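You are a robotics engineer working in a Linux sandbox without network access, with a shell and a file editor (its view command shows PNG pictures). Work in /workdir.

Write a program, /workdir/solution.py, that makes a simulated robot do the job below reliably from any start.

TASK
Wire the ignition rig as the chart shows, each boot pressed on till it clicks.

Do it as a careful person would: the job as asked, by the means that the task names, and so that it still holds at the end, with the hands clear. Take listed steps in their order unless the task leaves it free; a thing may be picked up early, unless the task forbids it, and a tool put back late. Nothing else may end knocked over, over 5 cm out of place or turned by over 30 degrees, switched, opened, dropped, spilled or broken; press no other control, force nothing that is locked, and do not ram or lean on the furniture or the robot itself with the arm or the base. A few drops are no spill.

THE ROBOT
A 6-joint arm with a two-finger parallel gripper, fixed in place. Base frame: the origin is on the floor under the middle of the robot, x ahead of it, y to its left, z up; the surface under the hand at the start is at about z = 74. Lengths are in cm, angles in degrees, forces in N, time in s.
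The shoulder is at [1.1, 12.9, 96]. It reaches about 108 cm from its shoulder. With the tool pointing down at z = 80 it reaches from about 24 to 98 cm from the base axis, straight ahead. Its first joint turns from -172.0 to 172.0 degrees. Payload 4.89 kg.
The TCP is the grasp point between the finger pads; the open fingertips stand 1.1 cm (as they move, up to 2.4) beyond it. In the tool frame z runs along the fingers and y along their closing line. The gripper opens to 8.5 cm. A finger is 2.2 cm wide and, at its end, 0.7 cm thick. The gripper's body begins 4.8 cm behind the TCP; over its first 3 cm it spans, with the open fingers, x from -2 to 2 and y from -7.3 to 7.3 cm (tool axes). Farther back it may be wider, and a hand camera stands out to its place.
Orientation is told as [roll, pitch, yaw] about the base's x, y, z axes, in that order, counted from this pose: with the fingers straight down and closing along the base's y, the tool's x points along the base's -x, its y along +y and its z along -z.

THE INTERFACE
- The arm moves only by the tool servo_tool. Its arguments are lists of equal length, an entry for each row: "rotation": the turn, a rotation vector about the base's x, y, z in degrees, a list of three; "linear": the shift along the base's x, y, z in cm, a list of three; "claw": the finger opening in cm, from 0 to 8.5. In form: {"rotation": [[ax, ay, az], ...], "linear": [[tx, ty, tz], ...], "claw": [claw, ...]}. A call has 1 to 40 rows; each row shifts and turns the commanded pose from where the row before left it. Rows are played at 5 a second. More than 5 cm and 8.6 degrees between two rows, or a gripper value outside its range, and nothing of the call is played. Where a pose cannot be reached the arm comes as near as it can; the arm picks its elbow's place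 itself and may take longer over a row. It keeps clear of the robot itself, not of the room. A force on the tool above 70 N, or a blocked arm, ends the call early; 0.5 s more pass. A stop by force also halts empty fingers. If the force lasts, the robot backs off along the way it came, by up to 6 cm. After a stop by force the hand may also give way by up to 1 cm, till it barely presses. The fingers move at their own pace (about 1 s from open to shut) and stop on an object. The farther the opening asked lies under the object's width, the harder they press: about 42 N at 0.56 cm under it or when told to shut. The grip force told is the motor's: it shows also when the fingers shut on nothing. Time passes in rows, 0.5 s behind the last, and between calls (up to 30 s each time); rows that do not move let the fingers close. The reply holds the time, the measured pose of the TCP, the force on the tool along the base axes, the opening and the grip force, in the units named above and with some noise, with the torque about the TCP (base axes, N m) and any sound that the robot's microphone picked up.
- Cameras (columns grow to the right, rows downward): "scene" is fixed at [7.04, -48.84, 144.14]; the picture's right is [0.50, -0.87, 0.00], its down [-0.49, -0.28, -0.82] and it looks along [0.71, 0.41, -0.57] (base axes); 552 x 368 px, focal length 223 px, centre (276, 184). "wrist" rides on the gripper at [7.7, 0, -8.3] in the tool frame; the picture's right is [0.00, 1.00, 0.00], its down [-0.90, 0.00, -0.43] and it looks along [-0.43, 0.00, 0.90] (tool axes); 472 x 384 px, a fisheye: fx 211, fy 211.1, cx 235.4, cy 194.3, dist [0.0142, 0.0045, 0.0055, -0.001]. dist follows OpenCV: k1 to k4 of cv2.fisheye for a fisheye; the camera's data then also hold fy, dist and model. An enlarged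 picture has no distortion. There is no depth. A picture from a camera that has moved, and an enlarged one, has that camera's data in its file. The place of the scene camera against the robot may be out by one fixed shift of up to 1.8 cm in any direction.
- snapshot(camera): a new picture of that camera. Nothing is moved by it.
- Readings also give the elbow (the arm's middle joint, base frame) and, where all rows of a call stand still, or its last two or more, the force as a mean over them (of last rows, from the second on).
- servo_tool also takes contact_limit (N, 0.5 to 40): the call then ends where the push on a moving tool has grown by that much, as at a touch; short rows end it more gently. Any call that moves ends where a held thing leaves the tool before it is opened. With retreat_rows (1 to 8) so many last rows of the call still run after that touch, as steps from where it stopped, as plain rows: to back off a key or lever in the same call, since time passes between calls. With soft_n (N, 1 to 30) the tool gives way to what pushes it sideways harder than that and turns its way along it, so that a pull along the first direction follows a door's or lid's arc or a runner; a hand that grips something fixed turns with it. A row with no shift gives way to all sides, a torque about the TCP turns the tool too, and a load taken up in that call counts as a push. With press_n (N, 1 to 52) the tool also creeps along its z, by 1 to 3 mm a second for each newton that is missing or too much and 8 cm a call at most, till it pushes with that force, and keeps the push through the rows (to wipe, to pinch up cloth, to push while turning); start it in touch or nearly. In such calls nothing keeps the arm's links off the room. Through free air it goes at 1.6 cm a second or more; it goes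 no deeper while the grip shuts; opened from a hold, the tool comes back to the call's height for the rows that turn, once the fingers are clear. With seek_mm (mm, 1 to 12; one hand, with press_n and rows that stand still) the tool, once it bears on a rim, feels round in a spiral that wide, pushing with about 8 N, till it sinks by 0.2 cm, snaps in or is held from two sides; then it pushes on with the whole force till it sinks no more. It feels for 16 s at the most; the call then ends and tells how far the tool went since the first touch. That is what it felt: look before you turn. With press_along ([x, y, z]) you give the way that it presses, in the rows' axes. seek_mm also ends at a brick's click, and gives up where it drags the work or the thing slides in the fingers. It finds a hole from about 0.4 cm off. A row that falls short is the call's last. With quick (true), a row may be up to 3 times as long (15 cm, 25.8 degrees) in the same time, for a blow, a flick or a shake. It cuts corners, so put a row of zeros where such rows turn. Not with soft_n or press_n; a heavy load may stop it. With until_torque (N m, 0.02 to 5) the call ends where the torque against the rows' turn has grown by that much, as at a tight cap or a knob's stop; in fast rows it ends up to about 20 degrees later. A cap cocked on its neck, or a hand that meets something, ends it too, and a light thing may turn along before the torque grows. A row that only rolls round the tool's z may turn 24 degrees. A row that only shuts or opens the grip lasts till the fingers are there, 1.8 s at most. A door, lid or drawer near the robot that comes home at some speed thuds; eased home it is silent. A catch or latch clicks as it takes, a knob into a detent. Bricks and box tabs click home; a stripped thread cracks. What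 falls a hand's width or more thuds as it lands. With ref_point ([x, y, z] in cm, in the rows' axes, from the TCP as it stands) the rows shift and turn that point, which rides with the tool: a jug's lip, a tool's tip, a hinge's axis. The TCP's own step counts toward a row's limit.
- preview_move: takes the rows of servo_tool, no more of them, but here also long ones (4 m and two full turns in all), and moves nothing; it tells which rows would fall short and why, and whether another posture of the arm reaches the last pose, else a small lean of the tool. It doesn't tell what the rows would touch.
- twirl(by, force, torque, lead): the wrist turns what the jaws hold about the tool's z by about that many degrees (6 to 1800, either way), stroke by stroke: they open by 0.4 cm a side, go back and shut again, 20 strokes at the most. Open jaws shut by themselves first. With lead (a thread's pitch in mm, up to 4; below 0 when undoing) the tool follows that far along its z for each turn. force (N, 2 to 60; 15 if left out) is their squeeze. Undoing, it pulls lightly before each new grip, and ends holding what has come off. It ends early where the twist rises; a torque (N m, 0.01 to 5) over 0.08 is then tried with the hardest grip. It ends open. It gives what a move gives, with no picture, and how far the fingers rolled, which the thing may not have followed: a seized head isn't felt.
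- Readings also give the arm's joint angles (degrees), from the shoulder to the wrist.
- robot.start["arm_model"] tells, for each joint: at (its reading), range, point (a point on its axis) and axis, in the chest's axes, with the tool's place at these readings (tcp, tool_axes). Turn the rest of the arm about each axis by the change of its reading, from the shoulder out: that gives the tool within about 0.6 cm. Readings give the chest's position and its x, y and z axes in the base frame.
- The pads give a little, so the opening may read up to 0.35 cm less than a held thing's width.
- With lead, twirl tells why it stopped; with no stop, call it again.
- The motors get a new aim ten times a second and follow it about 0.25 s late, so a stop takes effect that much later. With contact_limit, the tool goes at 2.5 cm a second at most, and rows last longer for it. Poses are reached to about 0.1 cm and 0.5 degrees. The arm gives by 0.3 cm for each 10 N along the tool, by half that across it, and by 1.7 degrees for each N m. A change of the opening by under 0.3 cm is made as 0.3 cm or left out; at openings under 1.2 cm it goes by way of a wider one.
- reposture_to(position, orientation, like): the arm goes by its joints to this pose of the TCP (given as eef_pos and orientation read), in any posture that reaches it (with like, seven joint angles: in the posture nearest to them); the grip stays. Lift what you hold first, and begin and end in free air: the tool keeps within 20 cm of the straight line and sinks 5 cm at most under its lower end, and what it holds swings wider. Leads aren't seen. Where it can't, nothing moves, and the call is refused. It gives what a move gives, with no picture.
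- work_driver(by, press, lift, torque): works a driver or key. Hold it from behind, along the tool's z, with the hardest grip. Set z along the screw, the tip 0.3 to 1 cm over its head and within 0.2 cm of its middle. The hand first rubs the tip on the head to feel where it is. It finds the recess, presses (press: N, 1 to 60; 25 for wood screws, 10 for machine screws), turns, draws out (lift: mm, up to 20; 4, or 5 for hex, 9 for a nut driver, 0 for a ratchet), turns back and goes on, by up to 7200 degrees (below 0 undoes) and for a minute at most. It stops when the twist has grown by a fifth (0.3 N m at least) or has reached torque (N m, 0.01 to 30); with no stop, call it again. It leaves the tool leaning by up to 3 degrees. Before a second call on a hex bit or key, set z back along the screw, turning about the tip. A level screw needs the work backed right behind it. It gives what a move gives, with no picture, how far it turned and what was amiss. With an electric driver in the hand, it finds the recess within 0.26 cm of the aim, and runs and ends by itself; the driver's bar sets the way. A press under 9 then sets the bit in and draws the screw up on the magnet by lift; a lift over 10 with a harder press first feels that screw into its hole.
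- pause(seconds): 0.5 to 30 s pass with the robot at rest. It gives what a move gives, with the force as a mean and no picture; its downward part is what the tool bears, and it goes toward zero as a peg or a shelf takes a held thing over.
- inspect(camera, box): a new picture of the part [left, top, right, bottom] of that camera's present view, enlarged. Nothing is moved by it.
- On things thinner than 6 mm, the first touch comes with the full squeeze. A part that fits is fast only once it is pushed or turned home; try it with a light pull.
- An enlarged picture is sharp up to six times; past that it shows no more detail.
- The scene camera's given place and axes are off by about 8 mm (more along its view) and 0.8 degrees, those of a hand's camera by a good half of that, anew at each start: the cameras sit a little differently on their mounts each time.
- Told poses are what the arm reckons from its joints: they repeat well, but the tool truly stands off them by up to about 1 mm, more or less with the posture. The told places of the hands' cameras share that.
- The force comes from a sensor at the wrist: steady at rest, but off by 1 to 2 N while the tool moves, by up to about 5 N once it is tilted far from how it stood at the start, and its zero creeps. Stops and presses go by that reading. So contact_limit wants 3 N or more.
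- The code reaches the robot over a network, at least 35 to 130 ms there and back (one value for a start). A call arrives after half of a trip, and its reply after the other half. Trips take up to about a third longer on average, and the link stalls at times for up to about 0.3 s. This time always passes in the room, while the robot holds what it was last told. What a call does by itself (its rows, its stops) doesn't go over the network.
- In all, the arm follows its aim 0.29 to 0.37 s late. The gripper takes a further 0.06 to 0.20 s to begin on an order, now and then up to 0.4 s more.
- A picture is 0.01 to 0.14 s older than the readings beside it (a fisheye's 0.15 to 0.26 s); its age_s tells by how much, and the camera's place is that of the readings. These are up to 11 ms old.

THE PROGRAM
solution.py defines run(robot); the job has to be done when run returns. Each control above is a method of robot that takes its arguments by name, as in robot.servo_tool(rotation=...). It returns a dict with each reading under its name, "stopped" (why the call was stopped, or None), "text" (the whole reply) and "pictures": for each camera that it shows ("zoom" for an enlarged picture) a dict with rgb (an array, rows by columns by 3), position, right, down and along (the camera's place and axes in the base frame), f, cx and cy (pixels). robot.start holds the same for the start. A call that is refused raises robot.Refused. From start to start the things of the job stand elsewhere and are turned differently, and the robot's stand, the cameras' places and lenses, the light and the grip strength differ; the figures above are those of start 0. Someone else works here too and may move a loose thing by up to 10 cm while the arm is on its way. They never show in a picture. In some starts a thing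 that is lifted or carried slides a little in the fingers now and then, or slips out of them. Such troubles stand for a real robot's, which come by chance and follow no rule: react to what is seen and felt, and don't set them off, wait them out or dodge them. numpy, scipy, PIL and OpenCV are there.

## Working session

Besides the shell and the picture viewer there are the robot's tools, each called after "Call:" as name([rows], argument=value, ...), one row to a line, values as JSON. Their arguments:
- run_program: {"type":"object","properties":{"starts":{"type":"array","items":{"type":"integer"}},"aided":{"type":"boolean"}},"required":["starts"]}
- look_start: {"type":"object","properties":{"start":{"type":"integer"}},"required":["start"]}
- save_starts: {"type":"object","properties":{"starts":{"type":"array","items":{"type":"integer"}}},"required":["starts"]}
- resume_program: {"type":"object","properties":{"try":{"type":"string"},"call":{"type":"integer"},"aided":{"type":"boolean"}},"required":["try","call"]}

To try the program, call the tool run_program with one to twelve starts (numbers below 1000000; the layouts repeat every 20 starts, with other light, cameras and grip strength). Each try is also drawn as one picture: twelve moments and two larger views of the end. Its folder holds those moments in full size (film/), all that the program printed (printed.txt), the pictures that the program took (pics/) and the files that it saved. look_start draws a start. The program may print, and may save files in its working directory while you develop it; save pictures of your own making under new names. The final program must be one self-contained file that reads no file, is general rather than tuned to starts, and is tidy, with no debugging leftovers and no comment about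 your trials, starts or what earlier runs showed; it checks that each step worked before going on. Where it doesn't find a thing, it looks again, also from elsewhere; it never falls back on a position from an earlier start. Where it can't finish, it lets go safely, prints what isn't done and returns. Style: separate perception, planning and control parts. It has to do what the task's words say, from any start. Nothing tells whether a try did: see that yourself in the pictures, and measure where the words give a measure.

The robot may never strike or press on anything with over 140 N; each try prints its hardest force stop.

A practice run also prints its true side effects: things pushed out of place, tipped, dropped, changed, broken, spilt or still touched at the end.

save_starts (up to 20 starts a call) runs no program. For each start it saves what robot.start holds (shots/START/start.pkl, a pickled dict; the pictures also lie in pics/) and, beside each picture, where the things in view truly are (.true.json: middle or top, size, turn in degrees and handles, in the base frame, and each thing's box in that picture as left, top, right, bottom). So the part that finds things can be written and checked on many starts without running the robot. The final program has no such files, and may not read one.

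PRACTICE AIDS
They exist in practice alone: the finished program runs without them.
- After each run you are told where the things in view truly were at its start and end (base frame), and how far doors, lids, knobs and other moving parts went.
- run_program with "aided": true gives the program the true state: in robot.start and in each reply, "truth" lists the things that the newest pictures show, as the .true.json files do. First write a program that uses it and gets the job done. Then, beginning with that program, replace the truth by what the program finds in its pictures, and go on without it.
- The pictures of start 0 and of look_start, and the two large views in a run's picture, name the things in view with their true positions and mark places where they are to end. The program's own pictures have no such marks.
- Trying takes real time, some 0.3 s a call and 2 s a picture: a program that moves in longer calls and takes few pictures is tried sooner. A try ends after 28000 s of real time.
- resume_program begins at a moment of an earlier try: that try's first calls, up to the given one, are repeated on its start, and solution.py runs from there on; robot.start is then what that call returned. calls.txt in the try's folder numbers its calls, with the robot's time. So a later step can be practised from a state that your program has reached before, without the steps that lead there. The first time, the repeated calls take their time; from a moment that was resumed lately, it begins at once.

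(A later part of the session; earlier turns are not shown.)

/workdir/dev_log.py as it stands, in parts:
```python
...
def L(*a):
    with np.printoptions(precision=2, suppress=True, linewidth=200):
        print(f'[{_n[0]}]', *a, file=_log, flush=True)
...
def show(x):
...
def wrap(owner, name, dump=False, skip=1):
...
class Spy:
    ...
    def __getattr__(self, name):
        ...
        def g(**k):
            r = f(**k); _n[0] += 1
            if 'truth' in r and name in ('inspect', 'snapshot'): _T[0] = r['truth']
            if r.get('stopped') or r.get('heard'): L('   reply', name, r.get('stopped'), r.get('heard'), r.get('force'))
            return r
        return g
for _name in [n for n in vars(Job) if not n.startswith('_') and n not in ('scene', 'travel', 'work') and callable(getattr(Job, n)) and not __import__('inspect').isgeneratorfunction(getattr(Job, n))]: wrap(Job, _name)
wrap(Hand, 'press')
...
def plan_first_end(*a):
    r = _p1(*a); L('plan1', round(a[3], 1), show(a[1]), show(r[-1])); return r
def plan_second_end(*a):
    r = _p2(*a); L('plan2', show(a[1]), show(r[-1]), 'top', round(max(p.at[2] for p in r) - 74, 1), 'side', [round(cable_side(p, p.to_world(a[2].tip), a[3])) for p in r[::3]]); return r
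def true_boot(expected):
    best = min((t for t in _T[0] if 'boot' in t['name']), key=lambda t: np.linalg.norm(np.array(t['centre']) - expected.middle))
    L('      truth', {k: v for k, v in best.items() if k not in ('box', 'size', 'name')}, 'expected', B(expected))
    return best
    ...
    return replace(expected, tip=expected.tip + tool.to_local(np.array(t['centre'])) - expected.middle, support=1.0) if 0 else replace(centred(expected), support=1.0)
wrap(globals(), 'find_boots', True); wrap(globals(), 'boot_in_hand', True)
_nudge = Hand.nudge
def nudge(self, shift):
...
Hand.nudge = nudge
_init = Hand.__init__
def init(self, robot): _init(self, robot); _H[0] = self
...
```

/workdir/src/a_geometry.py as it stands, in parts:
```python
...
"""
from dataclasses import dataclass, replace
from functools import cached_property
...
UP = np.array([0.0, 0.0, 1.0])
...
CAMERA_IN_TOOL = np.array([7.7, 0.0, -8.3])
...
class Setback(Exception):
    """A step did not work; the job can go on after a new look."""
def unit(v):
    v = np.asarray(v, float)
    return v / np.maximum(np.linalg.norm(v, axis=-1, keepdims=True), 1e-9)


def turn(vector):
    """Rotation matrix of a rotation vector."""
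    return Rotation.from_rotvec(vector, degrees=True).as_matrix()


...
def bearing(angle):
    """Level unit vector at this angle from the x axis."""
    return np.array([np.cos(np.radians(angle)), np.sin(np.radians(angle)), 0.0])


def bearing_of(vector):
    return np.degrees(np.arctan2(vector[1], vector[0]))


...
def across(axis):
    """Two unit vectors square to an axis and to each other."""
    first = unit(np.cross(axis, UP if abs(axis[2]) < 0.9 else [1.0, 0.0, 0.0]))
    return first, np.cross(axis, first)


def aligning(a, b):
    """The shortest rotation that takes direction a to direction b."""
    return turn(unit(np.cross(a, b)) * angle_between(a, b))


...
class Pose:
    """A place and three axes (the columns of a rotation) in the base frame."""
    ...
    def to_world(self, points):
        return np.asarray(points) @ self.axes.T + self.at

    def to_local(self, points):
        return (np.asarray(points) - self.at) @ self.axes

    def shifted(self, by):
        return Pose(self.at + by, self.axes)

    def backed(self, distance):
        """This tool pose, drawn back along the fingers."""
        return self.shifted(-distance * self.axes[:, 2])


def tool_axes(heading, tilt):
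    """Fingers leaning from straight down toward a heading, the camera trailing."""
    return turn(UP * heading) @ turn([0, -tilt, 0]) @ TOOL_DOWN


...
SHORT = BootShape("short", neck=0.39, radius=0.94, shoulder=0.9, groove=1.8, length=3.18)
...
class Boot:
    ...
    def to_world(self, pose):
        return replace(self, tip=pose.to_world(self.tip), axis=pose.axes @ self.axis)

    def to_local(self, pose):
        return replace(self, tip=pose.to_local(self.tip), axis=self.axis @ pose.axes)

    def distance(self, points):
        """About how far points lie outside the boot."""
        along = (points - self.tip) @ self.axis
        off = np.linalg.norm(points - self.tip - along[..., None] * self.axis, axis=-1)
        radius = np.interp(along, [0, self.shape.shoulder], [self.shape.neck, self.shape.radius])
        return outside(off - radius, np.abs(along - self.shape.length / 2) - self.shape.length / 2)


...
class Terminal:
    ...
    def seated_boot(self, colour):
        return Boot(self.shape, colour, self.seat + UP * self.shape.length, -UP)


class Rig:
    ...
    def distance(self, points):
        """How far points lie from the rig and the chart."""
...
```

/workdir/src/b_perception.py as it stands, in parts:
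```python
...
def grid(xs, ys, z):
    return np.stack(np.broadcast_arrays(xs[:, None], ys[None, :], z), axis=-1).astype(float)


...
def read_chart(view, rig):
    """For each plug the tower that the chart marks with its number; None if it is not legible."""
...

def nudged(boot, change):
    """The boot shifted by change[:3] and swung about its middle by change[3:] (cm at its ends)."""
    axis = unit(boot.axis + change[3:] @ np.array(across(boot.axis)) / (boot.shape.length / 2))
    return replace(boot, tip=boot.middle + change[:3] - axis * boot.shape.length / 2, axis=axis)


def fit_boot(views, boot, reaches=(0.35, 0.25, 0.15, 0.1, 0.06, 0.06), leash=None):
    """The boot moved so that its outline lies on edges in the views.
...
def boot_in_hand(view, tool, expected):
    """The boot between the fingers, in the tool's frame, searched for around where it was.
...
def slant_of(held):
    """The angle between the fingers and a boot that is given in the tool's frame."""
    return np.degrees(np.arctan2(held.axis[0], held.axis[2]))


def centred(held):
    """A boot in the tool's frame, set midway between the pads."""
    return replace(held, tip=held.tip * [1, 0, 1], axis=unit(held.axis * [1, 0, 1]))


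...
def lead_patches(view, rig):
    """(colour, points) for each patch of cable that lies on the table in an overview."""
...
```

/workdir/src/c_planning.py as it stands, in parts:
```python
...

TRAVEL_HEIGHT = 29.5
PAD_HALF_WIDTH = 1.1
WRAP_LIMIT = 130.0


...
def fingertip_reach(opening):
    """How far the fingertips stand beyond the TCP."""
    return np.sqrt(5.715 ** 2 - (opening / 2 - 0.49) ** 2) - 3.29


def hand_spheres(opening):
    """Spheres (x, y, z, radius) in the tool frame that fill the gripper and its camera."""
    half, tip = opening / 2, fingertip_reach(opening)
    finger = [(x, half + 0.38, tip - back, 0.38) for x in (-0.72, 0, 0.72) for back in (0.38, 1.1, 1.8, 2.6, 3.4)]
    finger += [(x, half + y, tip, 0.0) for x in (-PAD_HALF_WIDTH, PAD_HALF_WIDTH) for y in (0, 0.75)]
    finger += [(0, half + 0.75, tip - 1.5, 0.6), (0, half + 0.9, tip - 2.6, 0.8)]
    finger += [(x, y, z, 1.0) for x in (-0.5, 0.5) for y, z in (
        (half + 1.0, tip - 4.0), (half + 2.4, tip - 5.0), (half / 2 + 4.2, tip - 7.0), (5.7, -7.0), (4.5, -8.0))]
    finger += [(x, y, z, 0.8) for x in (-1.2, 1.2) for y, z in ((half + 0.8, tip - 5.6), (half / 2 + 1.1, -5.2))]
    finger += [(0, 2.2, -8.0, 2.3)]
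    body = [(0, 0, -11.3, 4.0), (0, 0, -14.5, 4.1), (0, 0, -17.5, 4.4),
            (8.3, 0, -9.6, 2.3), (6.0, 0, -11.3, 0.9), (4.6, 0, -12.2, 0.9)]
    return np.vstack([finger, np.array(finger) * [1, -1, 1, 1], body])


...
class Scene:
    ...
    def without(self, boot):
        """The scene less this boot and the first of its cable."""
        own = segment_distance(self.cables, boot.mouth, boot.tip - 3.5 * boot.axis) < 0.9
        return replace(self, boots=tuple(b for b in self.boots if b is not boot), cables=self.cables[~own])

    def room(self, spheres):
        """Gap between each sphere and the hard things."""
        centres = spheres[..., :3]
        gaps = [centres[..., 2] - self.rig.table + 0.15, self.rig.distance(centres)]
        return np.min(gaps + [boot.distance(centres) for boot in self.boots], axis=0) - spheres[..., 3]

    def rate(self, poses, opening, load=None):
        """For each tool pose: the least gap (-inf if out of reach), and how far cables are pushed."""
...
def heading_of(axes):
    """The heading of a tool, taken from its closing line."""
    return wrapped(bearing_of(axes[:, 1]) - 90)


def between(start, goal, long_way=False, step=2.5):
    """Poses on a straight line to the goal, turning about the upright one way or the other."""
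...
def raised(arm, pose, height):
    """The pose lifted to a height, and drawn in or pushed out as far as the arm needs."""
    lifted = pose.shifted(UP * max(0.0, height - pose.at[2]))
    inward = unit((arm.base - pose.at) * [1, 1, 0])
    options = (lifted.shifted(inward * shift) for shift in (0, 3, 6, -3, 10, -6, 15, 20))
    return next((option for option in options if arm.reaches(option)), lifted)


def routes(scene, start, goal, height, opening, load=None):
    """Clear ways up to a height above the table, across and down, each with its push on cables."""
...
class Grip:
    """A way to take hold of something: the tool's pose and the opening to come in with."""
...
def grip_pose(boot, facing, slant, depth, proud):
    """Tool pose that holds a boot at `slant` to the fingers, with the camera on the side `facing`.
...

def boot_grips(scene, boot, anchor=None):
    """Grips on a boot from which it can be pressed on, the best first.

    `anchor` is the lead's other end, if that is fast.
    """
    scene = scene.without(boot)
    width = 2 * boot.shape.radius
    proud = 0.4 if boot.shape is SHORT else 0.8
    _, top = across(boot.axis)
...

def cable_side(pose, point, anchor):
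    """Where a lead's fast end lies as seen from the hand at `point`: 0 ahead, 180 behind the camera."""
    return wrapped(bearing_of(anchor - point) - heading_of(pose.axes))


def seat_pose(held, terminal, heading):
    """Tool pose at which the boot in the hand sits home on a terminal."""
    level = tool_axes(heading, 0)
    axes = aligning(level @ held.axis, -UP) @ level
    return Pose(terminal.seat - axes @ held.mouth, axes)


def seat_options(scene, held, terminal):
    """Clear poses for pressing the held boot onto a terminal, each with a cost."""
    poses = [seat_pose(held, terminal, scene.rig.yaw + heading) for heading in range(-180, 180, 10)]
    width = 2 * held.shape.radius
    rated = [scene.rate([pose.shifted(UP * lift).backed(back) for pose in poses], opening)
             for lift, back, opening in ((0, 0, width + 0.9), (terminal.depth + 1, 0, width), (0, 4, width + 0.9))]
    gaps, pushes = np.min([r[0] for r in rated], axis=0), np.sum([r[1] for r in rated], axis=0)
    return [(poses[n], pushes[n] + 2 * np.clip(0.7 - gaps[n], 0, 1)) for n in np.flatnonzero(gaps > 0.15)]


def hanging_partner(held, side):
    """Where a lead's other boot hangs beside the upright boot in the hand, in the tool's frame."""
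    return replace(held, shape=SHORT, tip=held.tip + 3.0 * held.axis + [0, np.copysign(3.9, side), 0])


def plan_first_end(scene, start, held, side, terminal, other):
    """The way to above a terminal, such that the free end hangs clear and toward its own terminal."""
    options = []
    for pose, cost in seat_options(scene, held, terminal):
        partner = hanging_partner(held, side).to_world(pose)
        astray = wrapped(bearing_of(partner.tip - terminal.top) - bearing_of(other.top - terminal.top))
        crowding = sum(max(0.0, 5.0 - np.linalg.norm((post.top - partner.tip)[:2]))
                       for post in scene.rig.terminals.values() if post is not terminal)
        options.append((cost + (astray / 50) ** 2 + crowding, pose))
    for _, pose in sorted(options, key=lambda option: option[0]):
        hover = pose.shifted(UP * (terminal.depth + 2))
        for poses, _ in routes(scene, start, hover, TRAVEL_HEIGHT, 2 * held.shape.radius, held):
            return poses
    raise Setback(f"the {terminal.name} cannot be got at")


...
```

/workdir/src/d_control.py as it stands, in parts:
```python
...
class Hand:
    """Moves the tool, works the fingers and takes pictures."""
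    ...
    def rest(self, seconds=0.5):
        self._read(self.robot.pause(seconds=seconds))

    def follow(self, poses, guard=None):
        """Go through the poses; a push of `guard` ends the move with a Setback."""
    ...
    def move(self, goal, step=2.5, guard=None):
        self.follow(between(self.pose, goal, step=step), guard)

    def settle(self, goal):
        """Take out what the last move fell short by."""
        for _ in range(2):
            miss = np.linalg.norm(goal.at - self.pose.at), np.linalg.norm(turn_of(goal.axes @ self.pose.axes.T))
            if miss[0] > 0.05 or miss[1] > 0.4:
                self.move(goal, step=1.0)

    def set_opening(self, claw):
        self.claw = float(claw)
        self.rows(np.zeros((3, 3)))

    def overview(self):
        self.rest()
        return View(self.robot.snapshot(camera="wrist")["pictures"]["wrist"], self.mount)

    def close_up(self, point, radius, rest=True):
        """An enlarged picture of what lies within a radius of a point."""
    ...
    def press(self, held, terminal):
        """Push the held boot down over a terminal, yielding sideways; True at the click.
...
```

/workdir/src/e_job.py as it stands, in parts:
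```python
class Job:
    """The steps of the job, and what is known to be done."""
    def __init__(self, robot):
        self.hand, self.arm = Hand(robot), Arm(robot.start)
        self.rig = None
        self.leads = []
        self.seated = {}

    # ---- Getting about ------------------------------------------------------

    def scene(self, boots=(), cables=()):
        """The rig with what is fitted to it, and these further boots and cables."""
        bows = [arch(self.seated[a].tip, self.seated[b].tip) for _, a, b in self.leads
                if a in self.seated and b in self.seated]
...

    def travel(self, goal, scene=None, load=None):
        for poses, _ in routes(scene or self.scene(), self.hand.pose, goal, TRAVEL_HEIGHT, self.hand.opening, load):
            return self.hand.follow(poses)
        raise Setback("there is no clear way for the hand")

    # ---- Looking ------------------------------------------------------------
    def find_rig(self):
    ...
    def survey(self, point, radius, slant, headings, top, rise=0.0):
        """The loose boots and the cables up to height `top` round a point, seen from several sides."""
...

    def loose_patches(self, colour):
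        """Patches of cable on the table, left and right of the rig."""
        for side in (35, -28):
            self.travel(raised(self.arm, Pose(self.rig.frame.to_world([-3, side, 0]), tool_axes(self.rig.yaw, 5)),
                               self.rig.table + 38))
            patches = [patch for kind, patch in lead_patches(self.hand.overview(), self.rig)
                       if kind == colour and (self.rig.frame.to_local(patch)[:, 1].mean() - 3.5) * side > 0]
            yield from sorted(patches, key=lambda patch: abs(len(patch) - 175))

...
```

View /workdir/v/a.png

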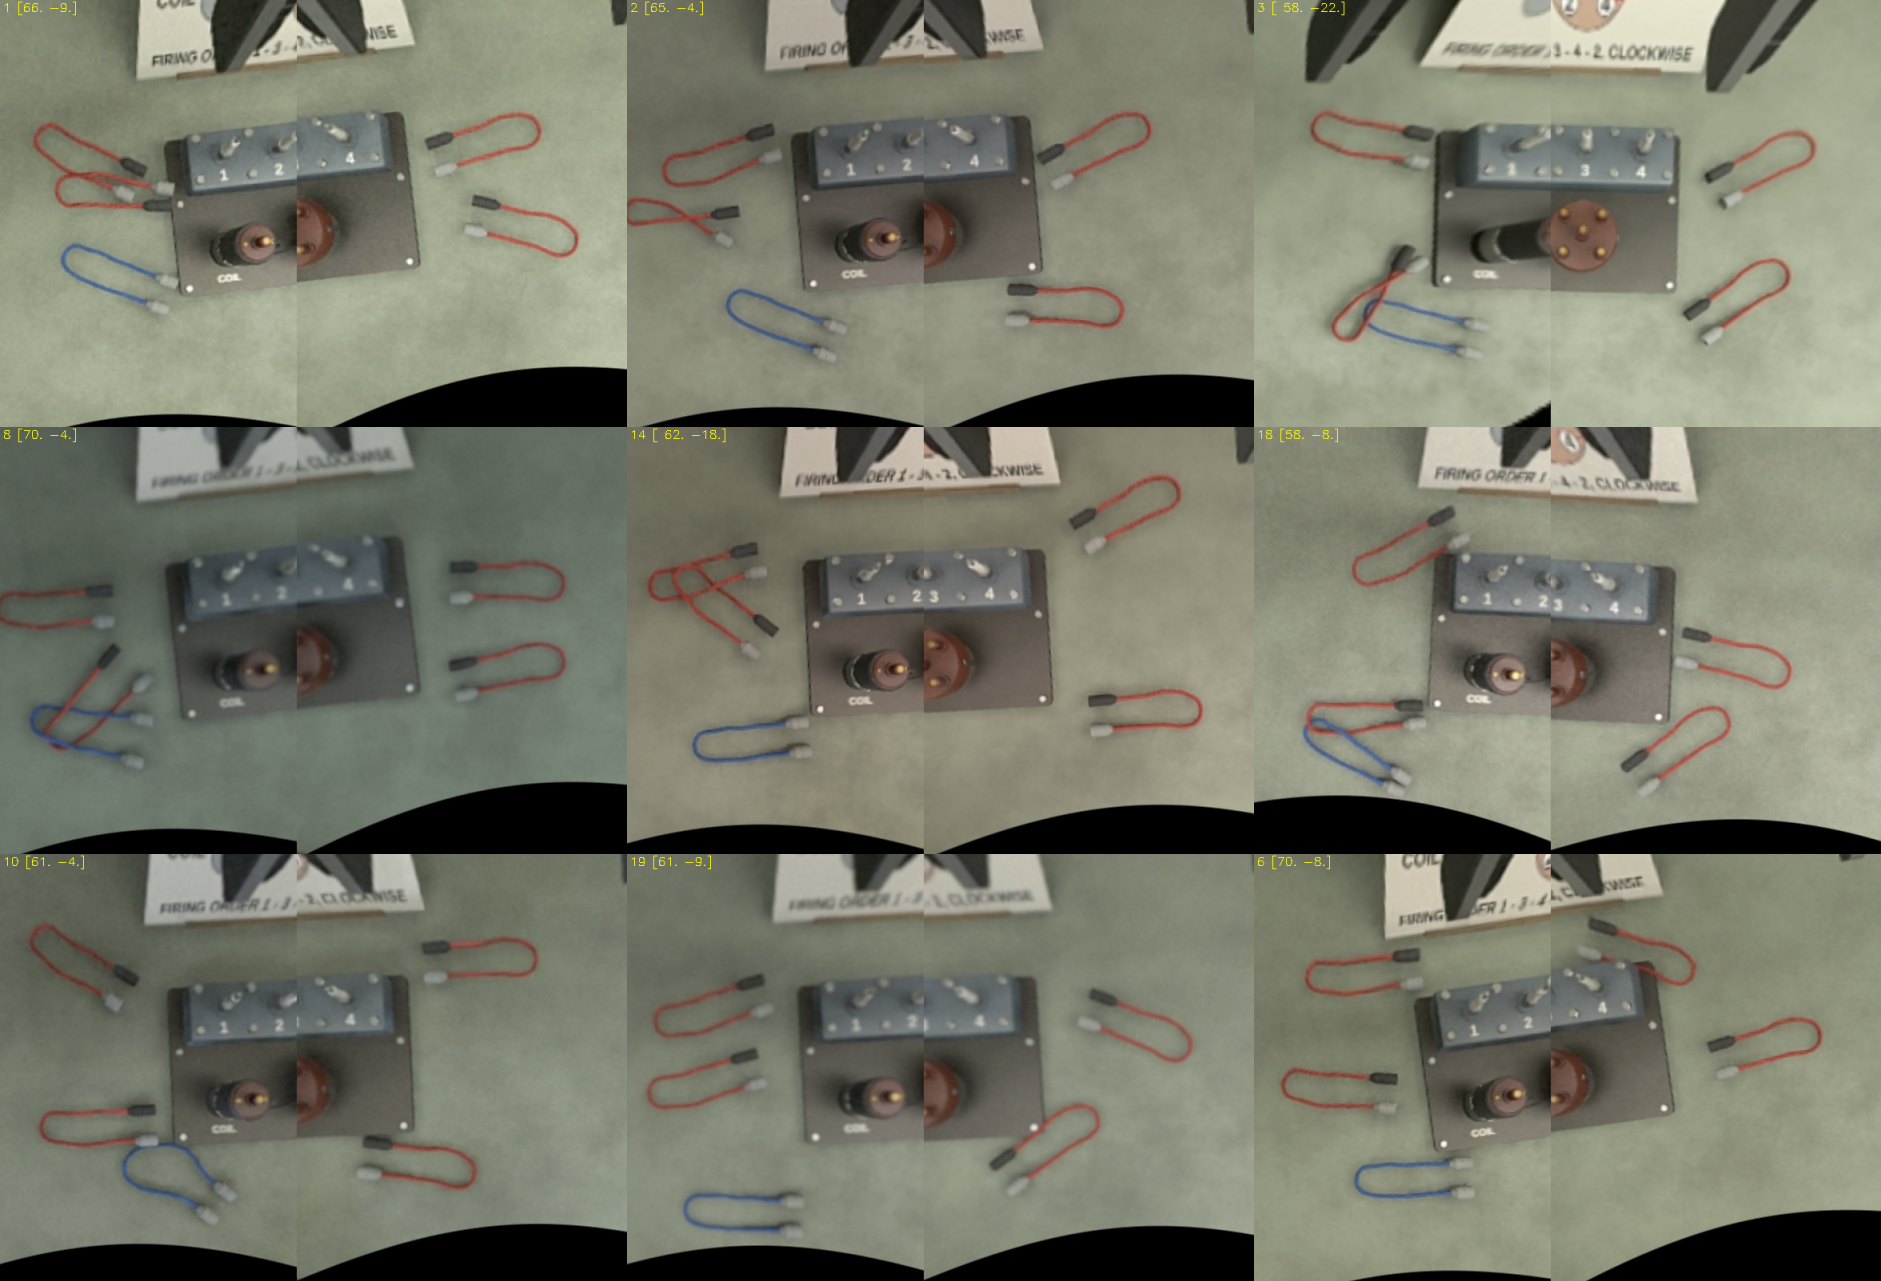

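```bash
cd /workdir && python3 - <<'E'
s=open('src/c_planning.py').read()
s=s.replace("""    body = [(0, 0, -11.3, 4.0), (0, 0, -14.5, 4.1), (0, 0, -17.5, 4.4),
            (8.3, 0, -9.6, 2.3), (6.0, 0, -11.3, 0.9), (4.6, 0, -12.2, 0.9)]
    return np.vstack([finger, np.array(finger) * [1, -1, 1, 1], body])""","""    body = [(0, 0, -11.6, 4.0), (0, 0, -14.5, 4.1), (0, 0, -17.5, 4.4)]
    camera = [(8.2, 0, -9.9, 2.5), (6.0, 0, -11.5, 0.9), (4.6, 0, -12.2, 0.9)]
    box = [(-4.8, y, z, 0.6) for y in (-1.6, -0.55, 0.55, 1.6) for z in (-9.1, -10.5, -11.9)]
    return np.vstack([finger, np.array(finger) * [1, -1, 1, 1], body, camera, box])""")
a=s.index('def boot_grips'); b=s.index('def cable_side')
s=s[:a]+'''def rank_grips(scene, boot, poses, costs):
    """Those of the poses that can be got into and that see the boot, as grips, the best first."""
    scene = scene.without(boot)
    width = 2 * boot.shape.radius
    grips = []
    for spare in (1.5, 0.8):
        rated = [scene.rate([pose.backed(back) for pose in poses], opening)
                 for back, opening in ((0, width), (0, width + spare), (2, width + spare), (5, width + spare))]
        gaps, pushes = np.min([r[0] for r in rated], axis=0), np.sum([r[1] for r in rated], axis=0)
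        total = costs + pushes + 0.5 * (1.5 - spare) + np.clip(0.6 - gaps, 0, 1)
        grips += [Grip(poses[n], width + spare, total[n]) for n in np.flatnonzero(gaps > 0.2)
                  if sees(scene, poses[n], boot)]
    return sorted(grips, key=lambda grip: grip.cost)


def sees(scene, tool, boot):
    """Whether the hand's camera has a free view of a boot at the fingers."""
    eye = tool.to_world(CAMERA_IN_TOOL)
    points = boot.tip + np.linspace(0, boot.shape.length, 3)[:, None] * boot.axis
    lines = eye + (points - eye)[:, None] * np.linspace(0, 0.8, 12)[:, None]
    return scene.room(np.insert(lines, 3, 0.4, axis=-1)).min() > 0


def pressing_grips(scene, boot, anchor=None):
    """Grips on a boot from which it can be pressed on.  `anchor` is the lead's other end, if that is fast."""
    proud = 0.4 if boot.shape is SHORT else 0.8
    _, top = across(boot.axis)
    top = top if top[2] >= 0 else -top
    if abs(boot.axis[2]) > 0.6:
        choices = product(range(0, 360, 15), (30, 37, 44, 50), ((0.95, proud, 0), (0.85, proud + 0.4, 0.8)))
    else:
        choices = product((0, -15, 15), (26, 31, 36, 42), ((0.72, proud, 0), (0.55, proud, 0.7)))
    poses, costs = [], []
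    for roll, slant, (depth, proud, cost) in choices:
        pose = grip_pose(boot, turn(boot.axis * roll) @ top, slant, depth, proud)
        side = 0 if anchor is None else abs(cable_side(pose, boot.tip, anchor))
        if side < WRAP_LIMIT - 10:
            poses.append(pose)
            costs.append(cost + 0.03 * (slant - 25) + 0.02 * max(0, side - 90) + 2 * abs(pose.axes[2, 1]))
    return rank_grips(scene, boot, poses, costs) if poses else []


def lifting_grips(scene, boot):
    """Grips from above on a boot, good only for laying its lead down elsewhere."""
    poses, costs = [], []
    leans = [(0, 0)] + list(product(range(0, 360, 45), (18, 36)))
    for (heading, tilt), way, (short, cost) in product(leans, (1, -1), ((0, 0), (0.25, 0.7))):
        tool_z = tool_axes(heading, tilt)[:, 2]
        if abs(tool_z @ boot.axis) < 0.9:
            tool_y = way * unit(np.cross(tool_z, boot.axis))
            at = boot.middle + 0.4 * boot.axis - (fingertip_reach(2 * boot.shape.radius) - 0.6 + short) * tool_z
            poses.append(Pose(at, np.column_stack([np.cross(tool_y, tool_z), tool_y, tool_z])))
            costs.append(cost + 0.02 * tilt + 2 * abs(tool_y[2]) + (way < 0))
    return rank_grips(scene, boot, poses, costs)


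def approach(scene, start, grips, failed):
    """The best of the grips with a way to it, avoiding those that have failed; None if there is none."""
    def cost(grip):
        return grip.cost + 3 * sum(np.linalg.norm(grip.pose.backed(10).at - pose.backed(10).at) < 2.5 for pose in failed)

    ways = []
    for grip in sorted(grips, key=cost):
        if len(ways) >= 10:
            break
        for poses, push in islice(routes(scene, start, grip.pose.backed(5), TRAVEL_HEIGHT, grip.opening), 1):
            ways.append((cost(grip) + 0.3 * push, grip, poses))
    return min(ways, key=lambda way: way[0])[1:] if ways else None


def plan_laying(scene, start, held, taken):
    """The way to lay a lead down on bare table, turned so that it is easy to pick up for pressing.

    `taken` are the points of the table on which other leads lie.
    """
    rig, boot = scene.rig, held.to_world(start)
    level = aligning(boot.axis, unit(boot.axis * [1, 1, 0])) @ start.axes
    others = cKDTree(np.vstack([taken[:, :2], [[-999, 0]]]))
    options = []
    for x, y, heading in product(range(-24, 13, 6), range(-39, 46, 6), range(-120, 121, 30)):
        lying = replace(held, tip=rig.frame.to_world([x, y, held.shape.radius]), axis=bearing(heading))
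        area = Pose(lying.tip, turn(UP * heading)).to_world(grid(np.arange(-14.0, 7, 4), np.arange(-6.0, 7, 4), 0))
        gap = min(others.query(area[..., :2])[0].min() - 3, rig.distance(area).min())
        if gap > 2 and area[..., 0].min() > NEAREST_TABLE_X:
            axes = turn(UP * (heading - bearing_of(boot.axis))) @ level
            goal = Pose(lying.tip + 0.4 * UP - axes @ held.tip, axes)
            crosses = rig.distance(np.linspace(boot.tip, lying.tip, 20) * [1, 1, 0] + UP * (rig.table + 5)).min() < 1
            options.append((0.05 * np.linalg.norm(goal.at - start.at) + 0.4 * max(0, 8 - gap) + 2 * crosses, goal, lying))
    for _, goal, lying in sorted(options, key=lambda option: option[0]):
        later = [grip_pose(replace(lying, axis=turn(UP * swing) @ lying.axis), UP, 31, 0.5, 0.8).backed(back)
                 for swing in (-25, 0, 25) for back in (1, 8)]
        if scene.rate(later, 3.0)[0].min() > 0.3:
            for poses, _ in routes(scene, start, goal, TRAVEL_HEIGHT, 2 * held.shape.radius):
                return poses
    raise Setback("there is no room to lay a lead down")


'''+s[b:]
s=s.replace("""    return [(poses[n], pushes[n] + 2 * np.clip(0.7 - gaps[n], 0, 1)) for n in np.flatnonzero(gaps > 0.15)]""",
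"""    hovers = [pose.shifted(UP * (terminal.depth + 2)) for pose in poses]
    return [(poses[n], pushes[n] + 2 * np.clip(0.7 - gaps[n], 0, 1)) for n in np.flatnonzero(gaps > 0.15)
            if sees(scene, hovers[n], held.to_world(hovers[n]))]""")
s=s.replace("TRAVEL_HEIGHT = 29.5\n","TRAVEL_HEIGHT = 29.5\nCARRY_HEIGHT = 33.0\nNEAREST_TABLE_X = 32.0\n")
s=s.replace("routes(scene, start, hover, TRAVEL_HEIGHT, 2 * held.shape.radius, held)","routes(scene, start, hover, CARRY_HEIGHT, 2 * held.shape.radius, held)")
open('src/c_planning.py','w').write(s)

s=open('src/d_control.py').read()
a=s.index('    def nudge')
s=s[:a]+'''    def press(self, held, terminal, force, rocking):
        """Push the held boot down over a terminal; True at the click.

        The tool feels for the post.  If the boot then sticks part way on, it is rocked.
        """
        self.rest()
        pushing = {"press_n": force, "press_along": [0, 0, -1]}
        self.rows(np.zeros((5, 3)), seek_mm=5, **pushing)
        clicked = self.clicked()
        if terminal.top[2] - self.pose.to_world(held.mouth)[2] > 0.4:
            for sweep in (rocking, -2 * rocking, rocking):
                if not clicked:
                    turns = [self.pose.axes[:, 1] * sweep / 6] * 6 + [np.zeros(3)] * 2
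                    self.rows(np.zeros((8, 3)), turns, ref_point=(terminal.top - self.pose.at).tolist(), **pushing)
                    clicked = self.clicked()
        return clicked

    def clicked(self):
        return any(sound in self.heard for sound in ("snap", "click"))

    def ease(self, zero):
        """Give way till the force is back at its reading in free air."""
        for _ in range(5):
            push = self.force - zero
            if np.linalg.norm(push) < 4:
                break
            self.rows([push * [0.012, 0.012, 0.028]] + [np.zeros(3)] * 3)
'''
s=s.replace("""        self.rest()
        pushing =""","""        self.rest()
        zero = self.force
        pushing =""").replace("""                    clicked = self.clicked()
        return clicked""","""                    clicked = self.clicked()
        self.ease(zero)
        return clicked""")
open('src/d_control.py','w').write(s)

s=open('src/e_job.py').read()
a=s.index('    def loose_patches')
s=s[:a]+'''    def overlook(self, stations):
        """(colour, points) for the patches of cable on the table, as seen from above these stations."""
        places = self.rig.frame.to_world([(x, y, 0) for x, y in stations])
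        patches = []
        for n, place in enumerate(places):
            self.travel(raised(self.arm, Pose(place, tool_axes(self.rig.yaw, 5)), self.rig.table + 38))
            patches += [(colour, patch) for colour, patch in lead_patches(self.hand.overview(), self.rig)
                        if np.diff(np.sort(np.linalg.norm(places - patch.mean(axis=0), axis=1))[:2])[0] < 6
                        or np.linalg.norm(places - patch.mean(axis=0), axis=1).argmin() == n]
        return patches

    def lead_places(self, colour):
        """(middle, radius) of the places where a loose lead may lie, the likeliest and plainest first."""
        if self.lead_place is not None:
            yield self.lead_place, 15
        for stations in (((-3, 35), (-3, -28)), ((16, 42), (16, -35), (-20, 3))):
            self.patches = self.overlook(stations)
            for patch in plainest_first(self.patches, colour):
                middle = (patch.min(axis=0) + patch.max(axis=0)) / 2
                yield middle, np.linalg.norm(patch - middle, axis=1).max() + 5
        for y in (10, -4):
            yield self.rig.frame.to_world([5, y, 5]), 16

    def find_lead(self, colour):
        """The boots and the cables round a loose lead of this colour."""
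        for middle, radius in self.lead_places(colour):
            over_rig = self.rig.distance(middle) < 4
            boots, cables = self.survey(middle, radius, 30, (0, 90, -90, 45, -45, 135, -135), 25 if over_rig else 7)
            if any(boot.colour == colour for boot in boots):
                self.lead_place = middle
                return boots, cables
        raise Setback(f"no loose {colour} lead was found")

    # ---- Handling -----------------------------------------------------------

    def check_grip(self, shape):
        if abs(self.hand.opening - 2 * shape.radius) > 0.3:
            raise Setback("the boot is not in the fingers")

    def held_now(self, expected):
        """The boot as it sits in the fingers now, if it can be pressed on like that."""
        hand = self.hand
        view = hand.close_up(hand.pose.to_world(expected.middle), 3.2)
        self.check_grip(expected.shape)
        held = boot_in_hand(view, hand.pose, expected)
        if held.support < 0.42 or not well_held(held):
            raise Setback("the boot sits badly in the fingers")
        return held

    def take(self, boot, grip, poses):
        """Go to a boot, see that it is still there and grip it; gives it in the tool's frame."""
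        hand = self.hand
        hand.set_opening(grip.opening)
        hand.follow(poses)
        seen = fit_boot([hand.close_up(boot.middle, 4)], boot, leash=lambda fit: 0.3 * (fit.middle - boot.middle))
        self.failed.append(grip.pose)
        if seen.support < 0.4 or np.linalg.norm(seen.middle - boot.middle) > 0.3:
            raise Setback("the boot has moved")
        hand.move(grip.pose, step=1.2, guard=15)
        hand.settle(grip.pose)
        hand.set_opening(0)
        self.trail = [hand.pose]
        self.check_grip(boot.shape)
        return centred(boot.to_local(hand.pose))

    def carry(self, poses, guard=None):
        """Follow poses with a boot in the hand, keeping them as the way back."""
        self.trail += poses
        self.hand.follow(poses, guard)

    def let_go(self):
        hand = self.hand
        hand.set_opening(max(hand.opening, 1.6) + 0.9)
        self.trail = []
        hand.move(hand.pose.backed(7), step=1.2)

    def recover(self):
        """After a setback: take what is held back to where it was, let go and draw back."""
        hand = self.hand
        hand.rest()
        if self.trail and hand.opening > 1.0:
            here = np.argmin([np.linalg.norm(pose.backed(10).at - hand.pose.backed(10).at) for pose in self.trail])
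            with suppress(Setback):
                hand.move(self.trail[here], step=1.2, guard=15)
                hand.follow([pose.shifted(UP * 0.4) for pose in self.trail[here::-1]], guard=15)
        elif self.trail:
            self.lead_place = hand.pose.at * [1, 1, 0] + UP * self.rig.table
        if self.trail or hand.pose.at[2] < self.rig.table + 15:
            with suppress(Setback):
                self.let_go()

    def press_on(self, held, terminal):
        """From above a terminal: press the boot on, let go and draw back."""
        hand = self.hand
        heading = heading_of(hand.pose.axes)
        for force, rocking in ((32, 8), (40, -8), (46, 10)):
            held = self.held_now(held)
            seat = seat_pose(held, terminal, heading)
            hand.move(seat.shifted(UP * (terminal.depth + 0.5)), step=1.0, guard=15)
            hand.settle(seat.shifted(UP * (terminal.depth + 0.5)))
            if hand.press(held, terminal, force, rocking):
                self.seated[terminal.name] = terminal.seated_boot(held.colour)
                self.failed = []
                return self.let_go()
            hand.move(hand.pose.shifted(UP * (terminal.depth + 2)), step=1.0)
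        raise Setback(f"the boot did not click onto the {terminal.name}")

    def lay_elsewhere(self, scene, boots):
        """Lift the lead of one of these boots from above, and lay it where it is easy to get at."""
        hand = self.hand
        ways = [(boot, *way) for boot in boots
                for way in [approach(scene, hand.pose, lifting_grips(scene, boot), self.failed)] if way]
        if not ways:
            raise Setback("a lead cannot be got at")
        held = self.take(*min(ways, key=lambda way: way[1].cost))
        taken = np.concatenate([np.zeros((0, 3))] + [patch for _, patch in self.patches])
        poses = plan_laying(self.scene(), hand.pose, held, taken)
        self.carry(poses[:-3])
        self.carry(between(poses[-4], poses[-1], step=1.0), guard=12)
        self.check_grip(held.shape)
        boot = held.to_world(hand.pose)
        self.lead_place = boot.tip - 4 * boot.axis
        self.let_go()

    def fit_first_end(self, colour, terminal, other):
        """Find a loose lead, and press one of its boots on; gives where its other boot then hangs."""
        hand = self.hand
        for _ in range(3):
            boots, cables = self.find_lead(colour)
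            scene, own = self.scene(boots, cables), [boot for boot in boots if boot.colour == colour]
            ways = [(boot, *way) for boot in own if boot.shape is terminal.shape
                    for way in [approach(scene, hand.pose, pressing_grips(scene, boot), self.failed)] if way]
            if ways:
                break
            self.lay_elsewhere(scene, own)
        else:
            raise Setback(f"a {colour} lead cannot be got at")
        boot, grip, poses = min(ways, key=lambda way: way[1].cost)
        held = self.held_now(self.take(boot, grip, poses))
        partner = min((other for other in own if other is not boot), default=boot,
                      key=lambda other: np.linalg.norm(other.tip - boot.tip)).to_local(hand.pose)
        upright = Pose(hand.pose.at, seat_pose(held, terminal, heading_of(hand.pose.axes)).axes)
        self.carry(self.way_to(raised(self.arm, upright, self.rig.table + CARRY_HEIGHT), held))
        self.carry(plan_first_end(self.scene(), hand.pose, held, partner.tip[1], terminal, other))
        self.free_end = hanging_partner(held, partner.tip[1]).to_world(hand.pose).middle - UP * (terminal.depth + 2)
        self.press_on(held, terminal)
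        self.lead_place = None

    def find_free_end(self, colour, first, terminal):
        """The free boot of the lead that is fast on `first`, with the boots and the cables round it."""
        halfway = (first.top + terminal.top) / 2 - UP * 3
        for point, radius, slant, headings in (
                (self.free_end, 12, 55, (0, 50, -50, 90, -90, 25, -25, 125, -125)),
                (self.free_end, 12, 40, (115, -115, 70, -70, 150, -150, 20, -20)),
                (halfway, 18, 40, (0, 80, -80, 40, -40, 120, -120))):
            boots, cables = self.survey(point, radius, slant, headings, 27, 8)
            wanted = [boot for boot in boots if boot.colour == colour and boot.shape is terminal.shape]
            if wanted:
                return min(wanted, key=lambda boot: np.linalg.norm(boot.middle - self.free_end)), boots, cables
        raise Setback(f"the free end of the lead on the {first.name} was not found")

    def fit_second_end(self, colour, first, terminal):
        hand = self.hand
        boot, boots, cables = self.find_free_end(colour, first, terminal)
        scene, anchor = self.scene(boots, cables), self.seated[first.name].tip
        way = approach(scene, hand.pose, pressing_grips(scene, boot, anchor), self.failed)
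        if not way:
            raise Setback(f"the free end of the lead on the {first.name} cannot be got at")
        held = self.held_now(self.take(boot, *way))
        self.carry(plan_second_end(self.scene(), hand.pose, held, anchor, terminal), guard=10)
        self.press_on(held, terminal)

    def fit_lead(self, colour, first, second):
        for _ in range(6):
            try:
                if first.name not in self.seated:
                    self.fit_first_end(colour, first, second)
                return self.fit_second_end(colour, first, second)
            except Setback as setback:
                print(f"Trying again: {setback}.")
                self.recover()

    def work(self):
        self.find_rig()
        self.read_chart()
        for colour, first, second in self.leads:
            self.fit_lead(colour, self.rig.terminals[first], self.rig.terminals[second])
        self.travel(raised(self.arm, self.hand.pose, self.rig.table + TRAVEL_HEIGHT))


def run(robot):
    Job(robot).work()
'''
s=s.replace("""    def travel(self, goal, scene=None, load=None):
        for poses, _ in routes(scene or self.scene(), self.hand.pose, goal, TRAVEL_HEIGHT, self.hand.opening, load):
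            return self.hand.follow(poses)
        raise Setback("there is no clear way for the hand")
""","""    def way_to(self, goal, load=None):
        for poses, _ in routes(self.scene(), self.hand.pose, goal, TRAVEL_HEIGHT, self.hand.opening, load):
            return poses
        raise Setback("there is no clear way for the hand")

    def travel(self, goal):
        self.hand.follow(self.way_to(goal))
""")
s=s.replace("""        self.seated = {}
""","""        self.seated = {}
        self.patches = []
        self.lead_place = None
        self.free_end = None
        self.trail = []
        self.failed = []
""")
open('src/e_job.py','w').write(s)
s=open('src/a_geometry.py').read()
s=s.replace("from dataclasses","from contextlib import suppress\nfrom dataclasses")
open('src/a_geometry.py','w').write(s)
s=open('src/b_perception.py').read()
s+='''

def plainest_first(patches, colour):
    """The patches of a colour; first those that hold one lead and touch no other."""
    def tangle(patch):
        touches = any(kind != colour and cKDTree(other).query(patch)[0].min() < 1.5 for kind, other in patches)
        return abs(len(patch) / 175 - 1) + touches

    return sorted((patch for kind, patch in patches if kind == colour), key=tangle)
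'''
open('src/b_perception.py','w').write(s)
s=open('src/c_planning.py').read()
s=s.replace('''def cable_side(''','''def well_held(held):
    """Whether enough of a boot's tube lies between the pads, and its mouth stands clear of them."""
    shape, reach = held.shape, fingertip_reach(2 * held.shape.radius)
    tube = held.tip + np.linspace(shape.shoulder, shape.length, 40)[:, None] * held.axis
    gripped = np.mean((np.abs(tube[:, 0]) < PAD_HALF_WIDTH) & (tube[:, 2] < reach)) * (shape.length - shape.shoulder)
    proud = (held.mouth - [PAD_HALF_WIDTH, 0, reach]) @ held.axis
    return gripped > 0.7 and proud > 0 and 15 < slant_of(held) < 62


def cable_side(''',1)
open('src/c_planning.py','w').write(s)

s=open('dev_log.py').read()
a=s.index('def true_boot'); b=s.index("wrap(globals(), 'find_boots'")
s=s[:a]+s[b:]
a=s.index('_nudge = Hand.nudge'); b=s.index('_init = Hand')
s=s[:a]+'''_rows = Hand.rows
def rows(self, shifts, turns=None, **o):
    r = _rows(self, shifts, turns, **o)
    if 'press_n' in o: L('     pressed', self.pose.at, 'F', self.force, 'op', self.opening)
    return r
Hand.rows = rows
_ap = approach
def approach(scene, start, grips, failed):
    r = _ap(scene, start, grips, failed); L('   approach', len(grips), r and (show(r[0].pose), round(r[0].cost, 2), r[0].opening)); return r
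'''+s[b:]
s=s.replace("('scene', 'travel', 'work')","('scene', 'travel', 'work', 'way_to', 'carry', 'check_grip', 'let_go', 'held_now', 'find_lead', 'find_free_end')")
s=s.replace("L('   reply', name, r.get('stopped'), ","L('   reply', name, str(r.get('stopped'))[:110], ")
open('dev_log.py','w').write(s)
E
cat > lg.sh <<'E'
#!/bin/bash
grep -v -e "< survey" -e "> press <" -e "< take" -e "> take" -e "< overlook" -e "pressed" -e "> read_chart" -e "> find_rig" -e "> fit_[fs]" -e "! fit_" -e "it sank and bears.* snap" $1/log.txt | sed -e 's/np.float64//g; s/  */ /g; s/\[ /[/g' | cut -c1-${2:-200}
E
./build.sh dev_log.py
```

```text
(no output)
```

Call:
run_program(starts=[5,4], aided=true)

```text
start 5: the program ran to its end; ended at 919 s after 429 calls; force stops 0; side effects: ig lead a is still touched; ig coil lead is still touched; ig lead is still touched; picture: runs/020_start5/film.png
truly, at the start (base frame, cm): blue coil lead middle [42.2, 11.5, 74.4]; short tower boot middle [37.3, 3.8, 74.9], turned -98.0 degrees; short tower boot middle [41.5, 2.4, 74.9], turned -127.0 degrees; red plug lead middle [63.0, 20.5, 74.4]; short tower boot middle [58.0, 12.6, 74.9], turned -104.0 degrees; long plug boot middle [62.3, 11.6, 74.8], turned -110.0 degrees; red plug lead middle [79.6, 12.1, 74.4]; short tower boot middle [73.2, 5.2, 74.9], turned -114.0 degrees; long plug boot middle [77.3, 3.5, 74.8], turned -120.0 degrees; red plug lead middle [46.8, -48.4, 74.4]; short tower boot middle [43.5, -39.8, 74.9], turned -78.0 degrees; long plug boot middle [47.9, -39.6, 74.8], turned -31.0 degrees; red plug lead middle [60.8, -48.0, 74.4]; short tower boot middle [60.7, -38.7, 74.9], turned -98.0 degrees; long plug boot middle [64.9, -40.1, 74.8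], turned -52.0 degrees
truly, at the end (base frame, cm): blue coil lead middle [54.7, -11.2, 88.4]; short tower boot middle [56.7, -18.5, 83.8], turned -48.0 degrees; short tower boot middle [56.0, -4.5, 85.3], turned 28.0 degrees; red plug lead middle [61.6, -18.8, 87.1]; long plug boot middle [68.6, -18.7, 83.3], turned -81.0 degrees; red plug lead middle [79.6, 12.1, 74.4]; short tower boot middle [73.2, 5.2, 74.9], turned -114.0 degrees; long plug boot middle [77.3, 3.5, 74.8], turned -120.0 degrees; red plug lead middle [66.6, -8.2, 90.2]; short tower boot middle [66.9, -8.3, 80.2], turned -151.0 degrees; long plug boot middle [68.7, -11.2, 83.3], turned -149.0 degrees; red plug lead middle [67.8, -11.2, 88.3]; short tower boot middle [59.1, -16.1, 82.7], turned -5.0 degrees; long plug boot middle [68.8, -3.7, 83.3], turned -38.0 degrees
Trying again: the boot has moved.
Trying again: the hand did not get where it was sent (stopped in row 4: the force on the tool changed by as much as was asked; the commanded pose now lies on the row's line, as far along as the tool got).
Trying again: the hand did not get where it was sent (stopped in row 4: the force on the tool changed by as much as was asked; the commanded pose now lies on the row's line, as far along as the tool got).
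Trying again: the hand did not get where it was sent (stopped in row 4: the force on the tool changed by as much as was asked; the commanded pose now lies on the row's line, as far along as the tool got).
Trying again: the hand did not get where it was sent (stopped in row 4: the force on the tool changed by as much as was asked; the commanded pose now lies on the row's line, as far along as the tool got).
Trying again: the boot has moved.
Trying again: the boot has moved.
Trying again: the boot sits badly in the fingers.
^
Refused: row 4 steps farther than a row can; nothing moved

calls 428 cpu 163

start 4: the program ran to its end; ended at 770 s after 365 calls; force stops 0; side effects: ig coil lead is still touched; ig lead is still touched; picture: runs/020_start4/film.png
truly, at the start (base frame, cm): blue coil lead middle [60.3, 12.9, 74.4]; short tower boot middle [59.8, 3.8, 74.9], turned -69.0 degrees; short tower boot middle [64.1, 4.6, 74.9], turned -98.0 degrees; red plug lead middle [80.4, 17.9, 74.4]; short tower boot middle [74.3, 10.8, 74.9], turned -112.0 degrees; long plug boot middle [78.4, 9.2, 74.8], turned -118.0 degrees; red plug lead middle [97.0, 15.3, 74.4]; short tower boot middle [90.3, 8.8, 74.9], turned -117.0 degrees; long plug boot middle [94.3, 6.8, 74.8], turned -123.0 degrees; red plug lead middle [60.3, -45.4, 74.4]; short tower boot middle [56.7, -36.9, 74.9], turned -76.0 degrees; long plug boot middle [61.1, -36.6, 74.8], turned -29.0 degrees; red plug lead middle [90.2, -48.3, 74.4]; short tower boot middle [87.9, -39.3, 74.9], turned -84.0 degrees; long plug boot middle [92.3, -39.7, 74.8], turned -38.0 degrees
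truly, at the end (base frame, cm): blue coil lead middle [76.6, -11.6, 86.4]; short tower boot middle [72.7, -12.3, 76.8], turned 24.0 degrees; short tower boot middle [71.1, -4.5, 85.3], turned 22.0 degrees; red plug lead middle [79.2, -9.3, 88.6]; short tower boot middle [74.2, -16.1, 82.7], turned -101.0 degrees; long plug boot middle [83.7, -3.6, 83.3], turned -70.0 degrees; red plug lead middle [97.0, 15.3, 74.4]; short tower boot middle [90.3, 8.8, 74.9], turned -117.0 degrees; red plug lead middle [78.8, -19.5, 89.8]; short tower boot middle [78.8, -19.8, 79.8], turned -110.0 degrees; long plug boot middle [83.6, -18.9, 83.3], turned -110.0 degrees; red plug lead middle [90.2, -48.3, 74.4]; short tower boot middle [87.9, -39.3, 74.9], turned -84.0 degrees; long plug boot middle [92.3, -39.7, 74.8], turned -38.0 degrees
Trying again: the boot sits badly in the fingers.
Trying again: the boot sits badly in the fingers.
Trying again: the boot has moved.
Trying again: the boot has moved.
Trying again: the boot sits badly in the fingers.
Trying again: the boot sits badly in the fingers.
Trying again: the boot has moved.
Trying again: there is no clear way for the hand.
Trying again: there is no clear way for the hand.
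Trying again: there is no clear way for the hand.
Trying again: there is no clear way for the hand.
Trying again: there is no clear way for the hand.
Trying again: there is no clear way for the hand.
Trying again: there is no clear way for the hand.
Trying again: there is no clear way for the hand.
Trying again: there is no clear way for the hand.
Trying again: there is no clear way for the hand.
Trying again: there is no clear way for the hand.
Trying again: there is no clear way for the hand.
le "solution.py", line 1317, in way_to
    raise Setback("there is no clear way for the hand")
<run_path>.Setback: there is no clear way for the hand

calls 365 cpu 102
```

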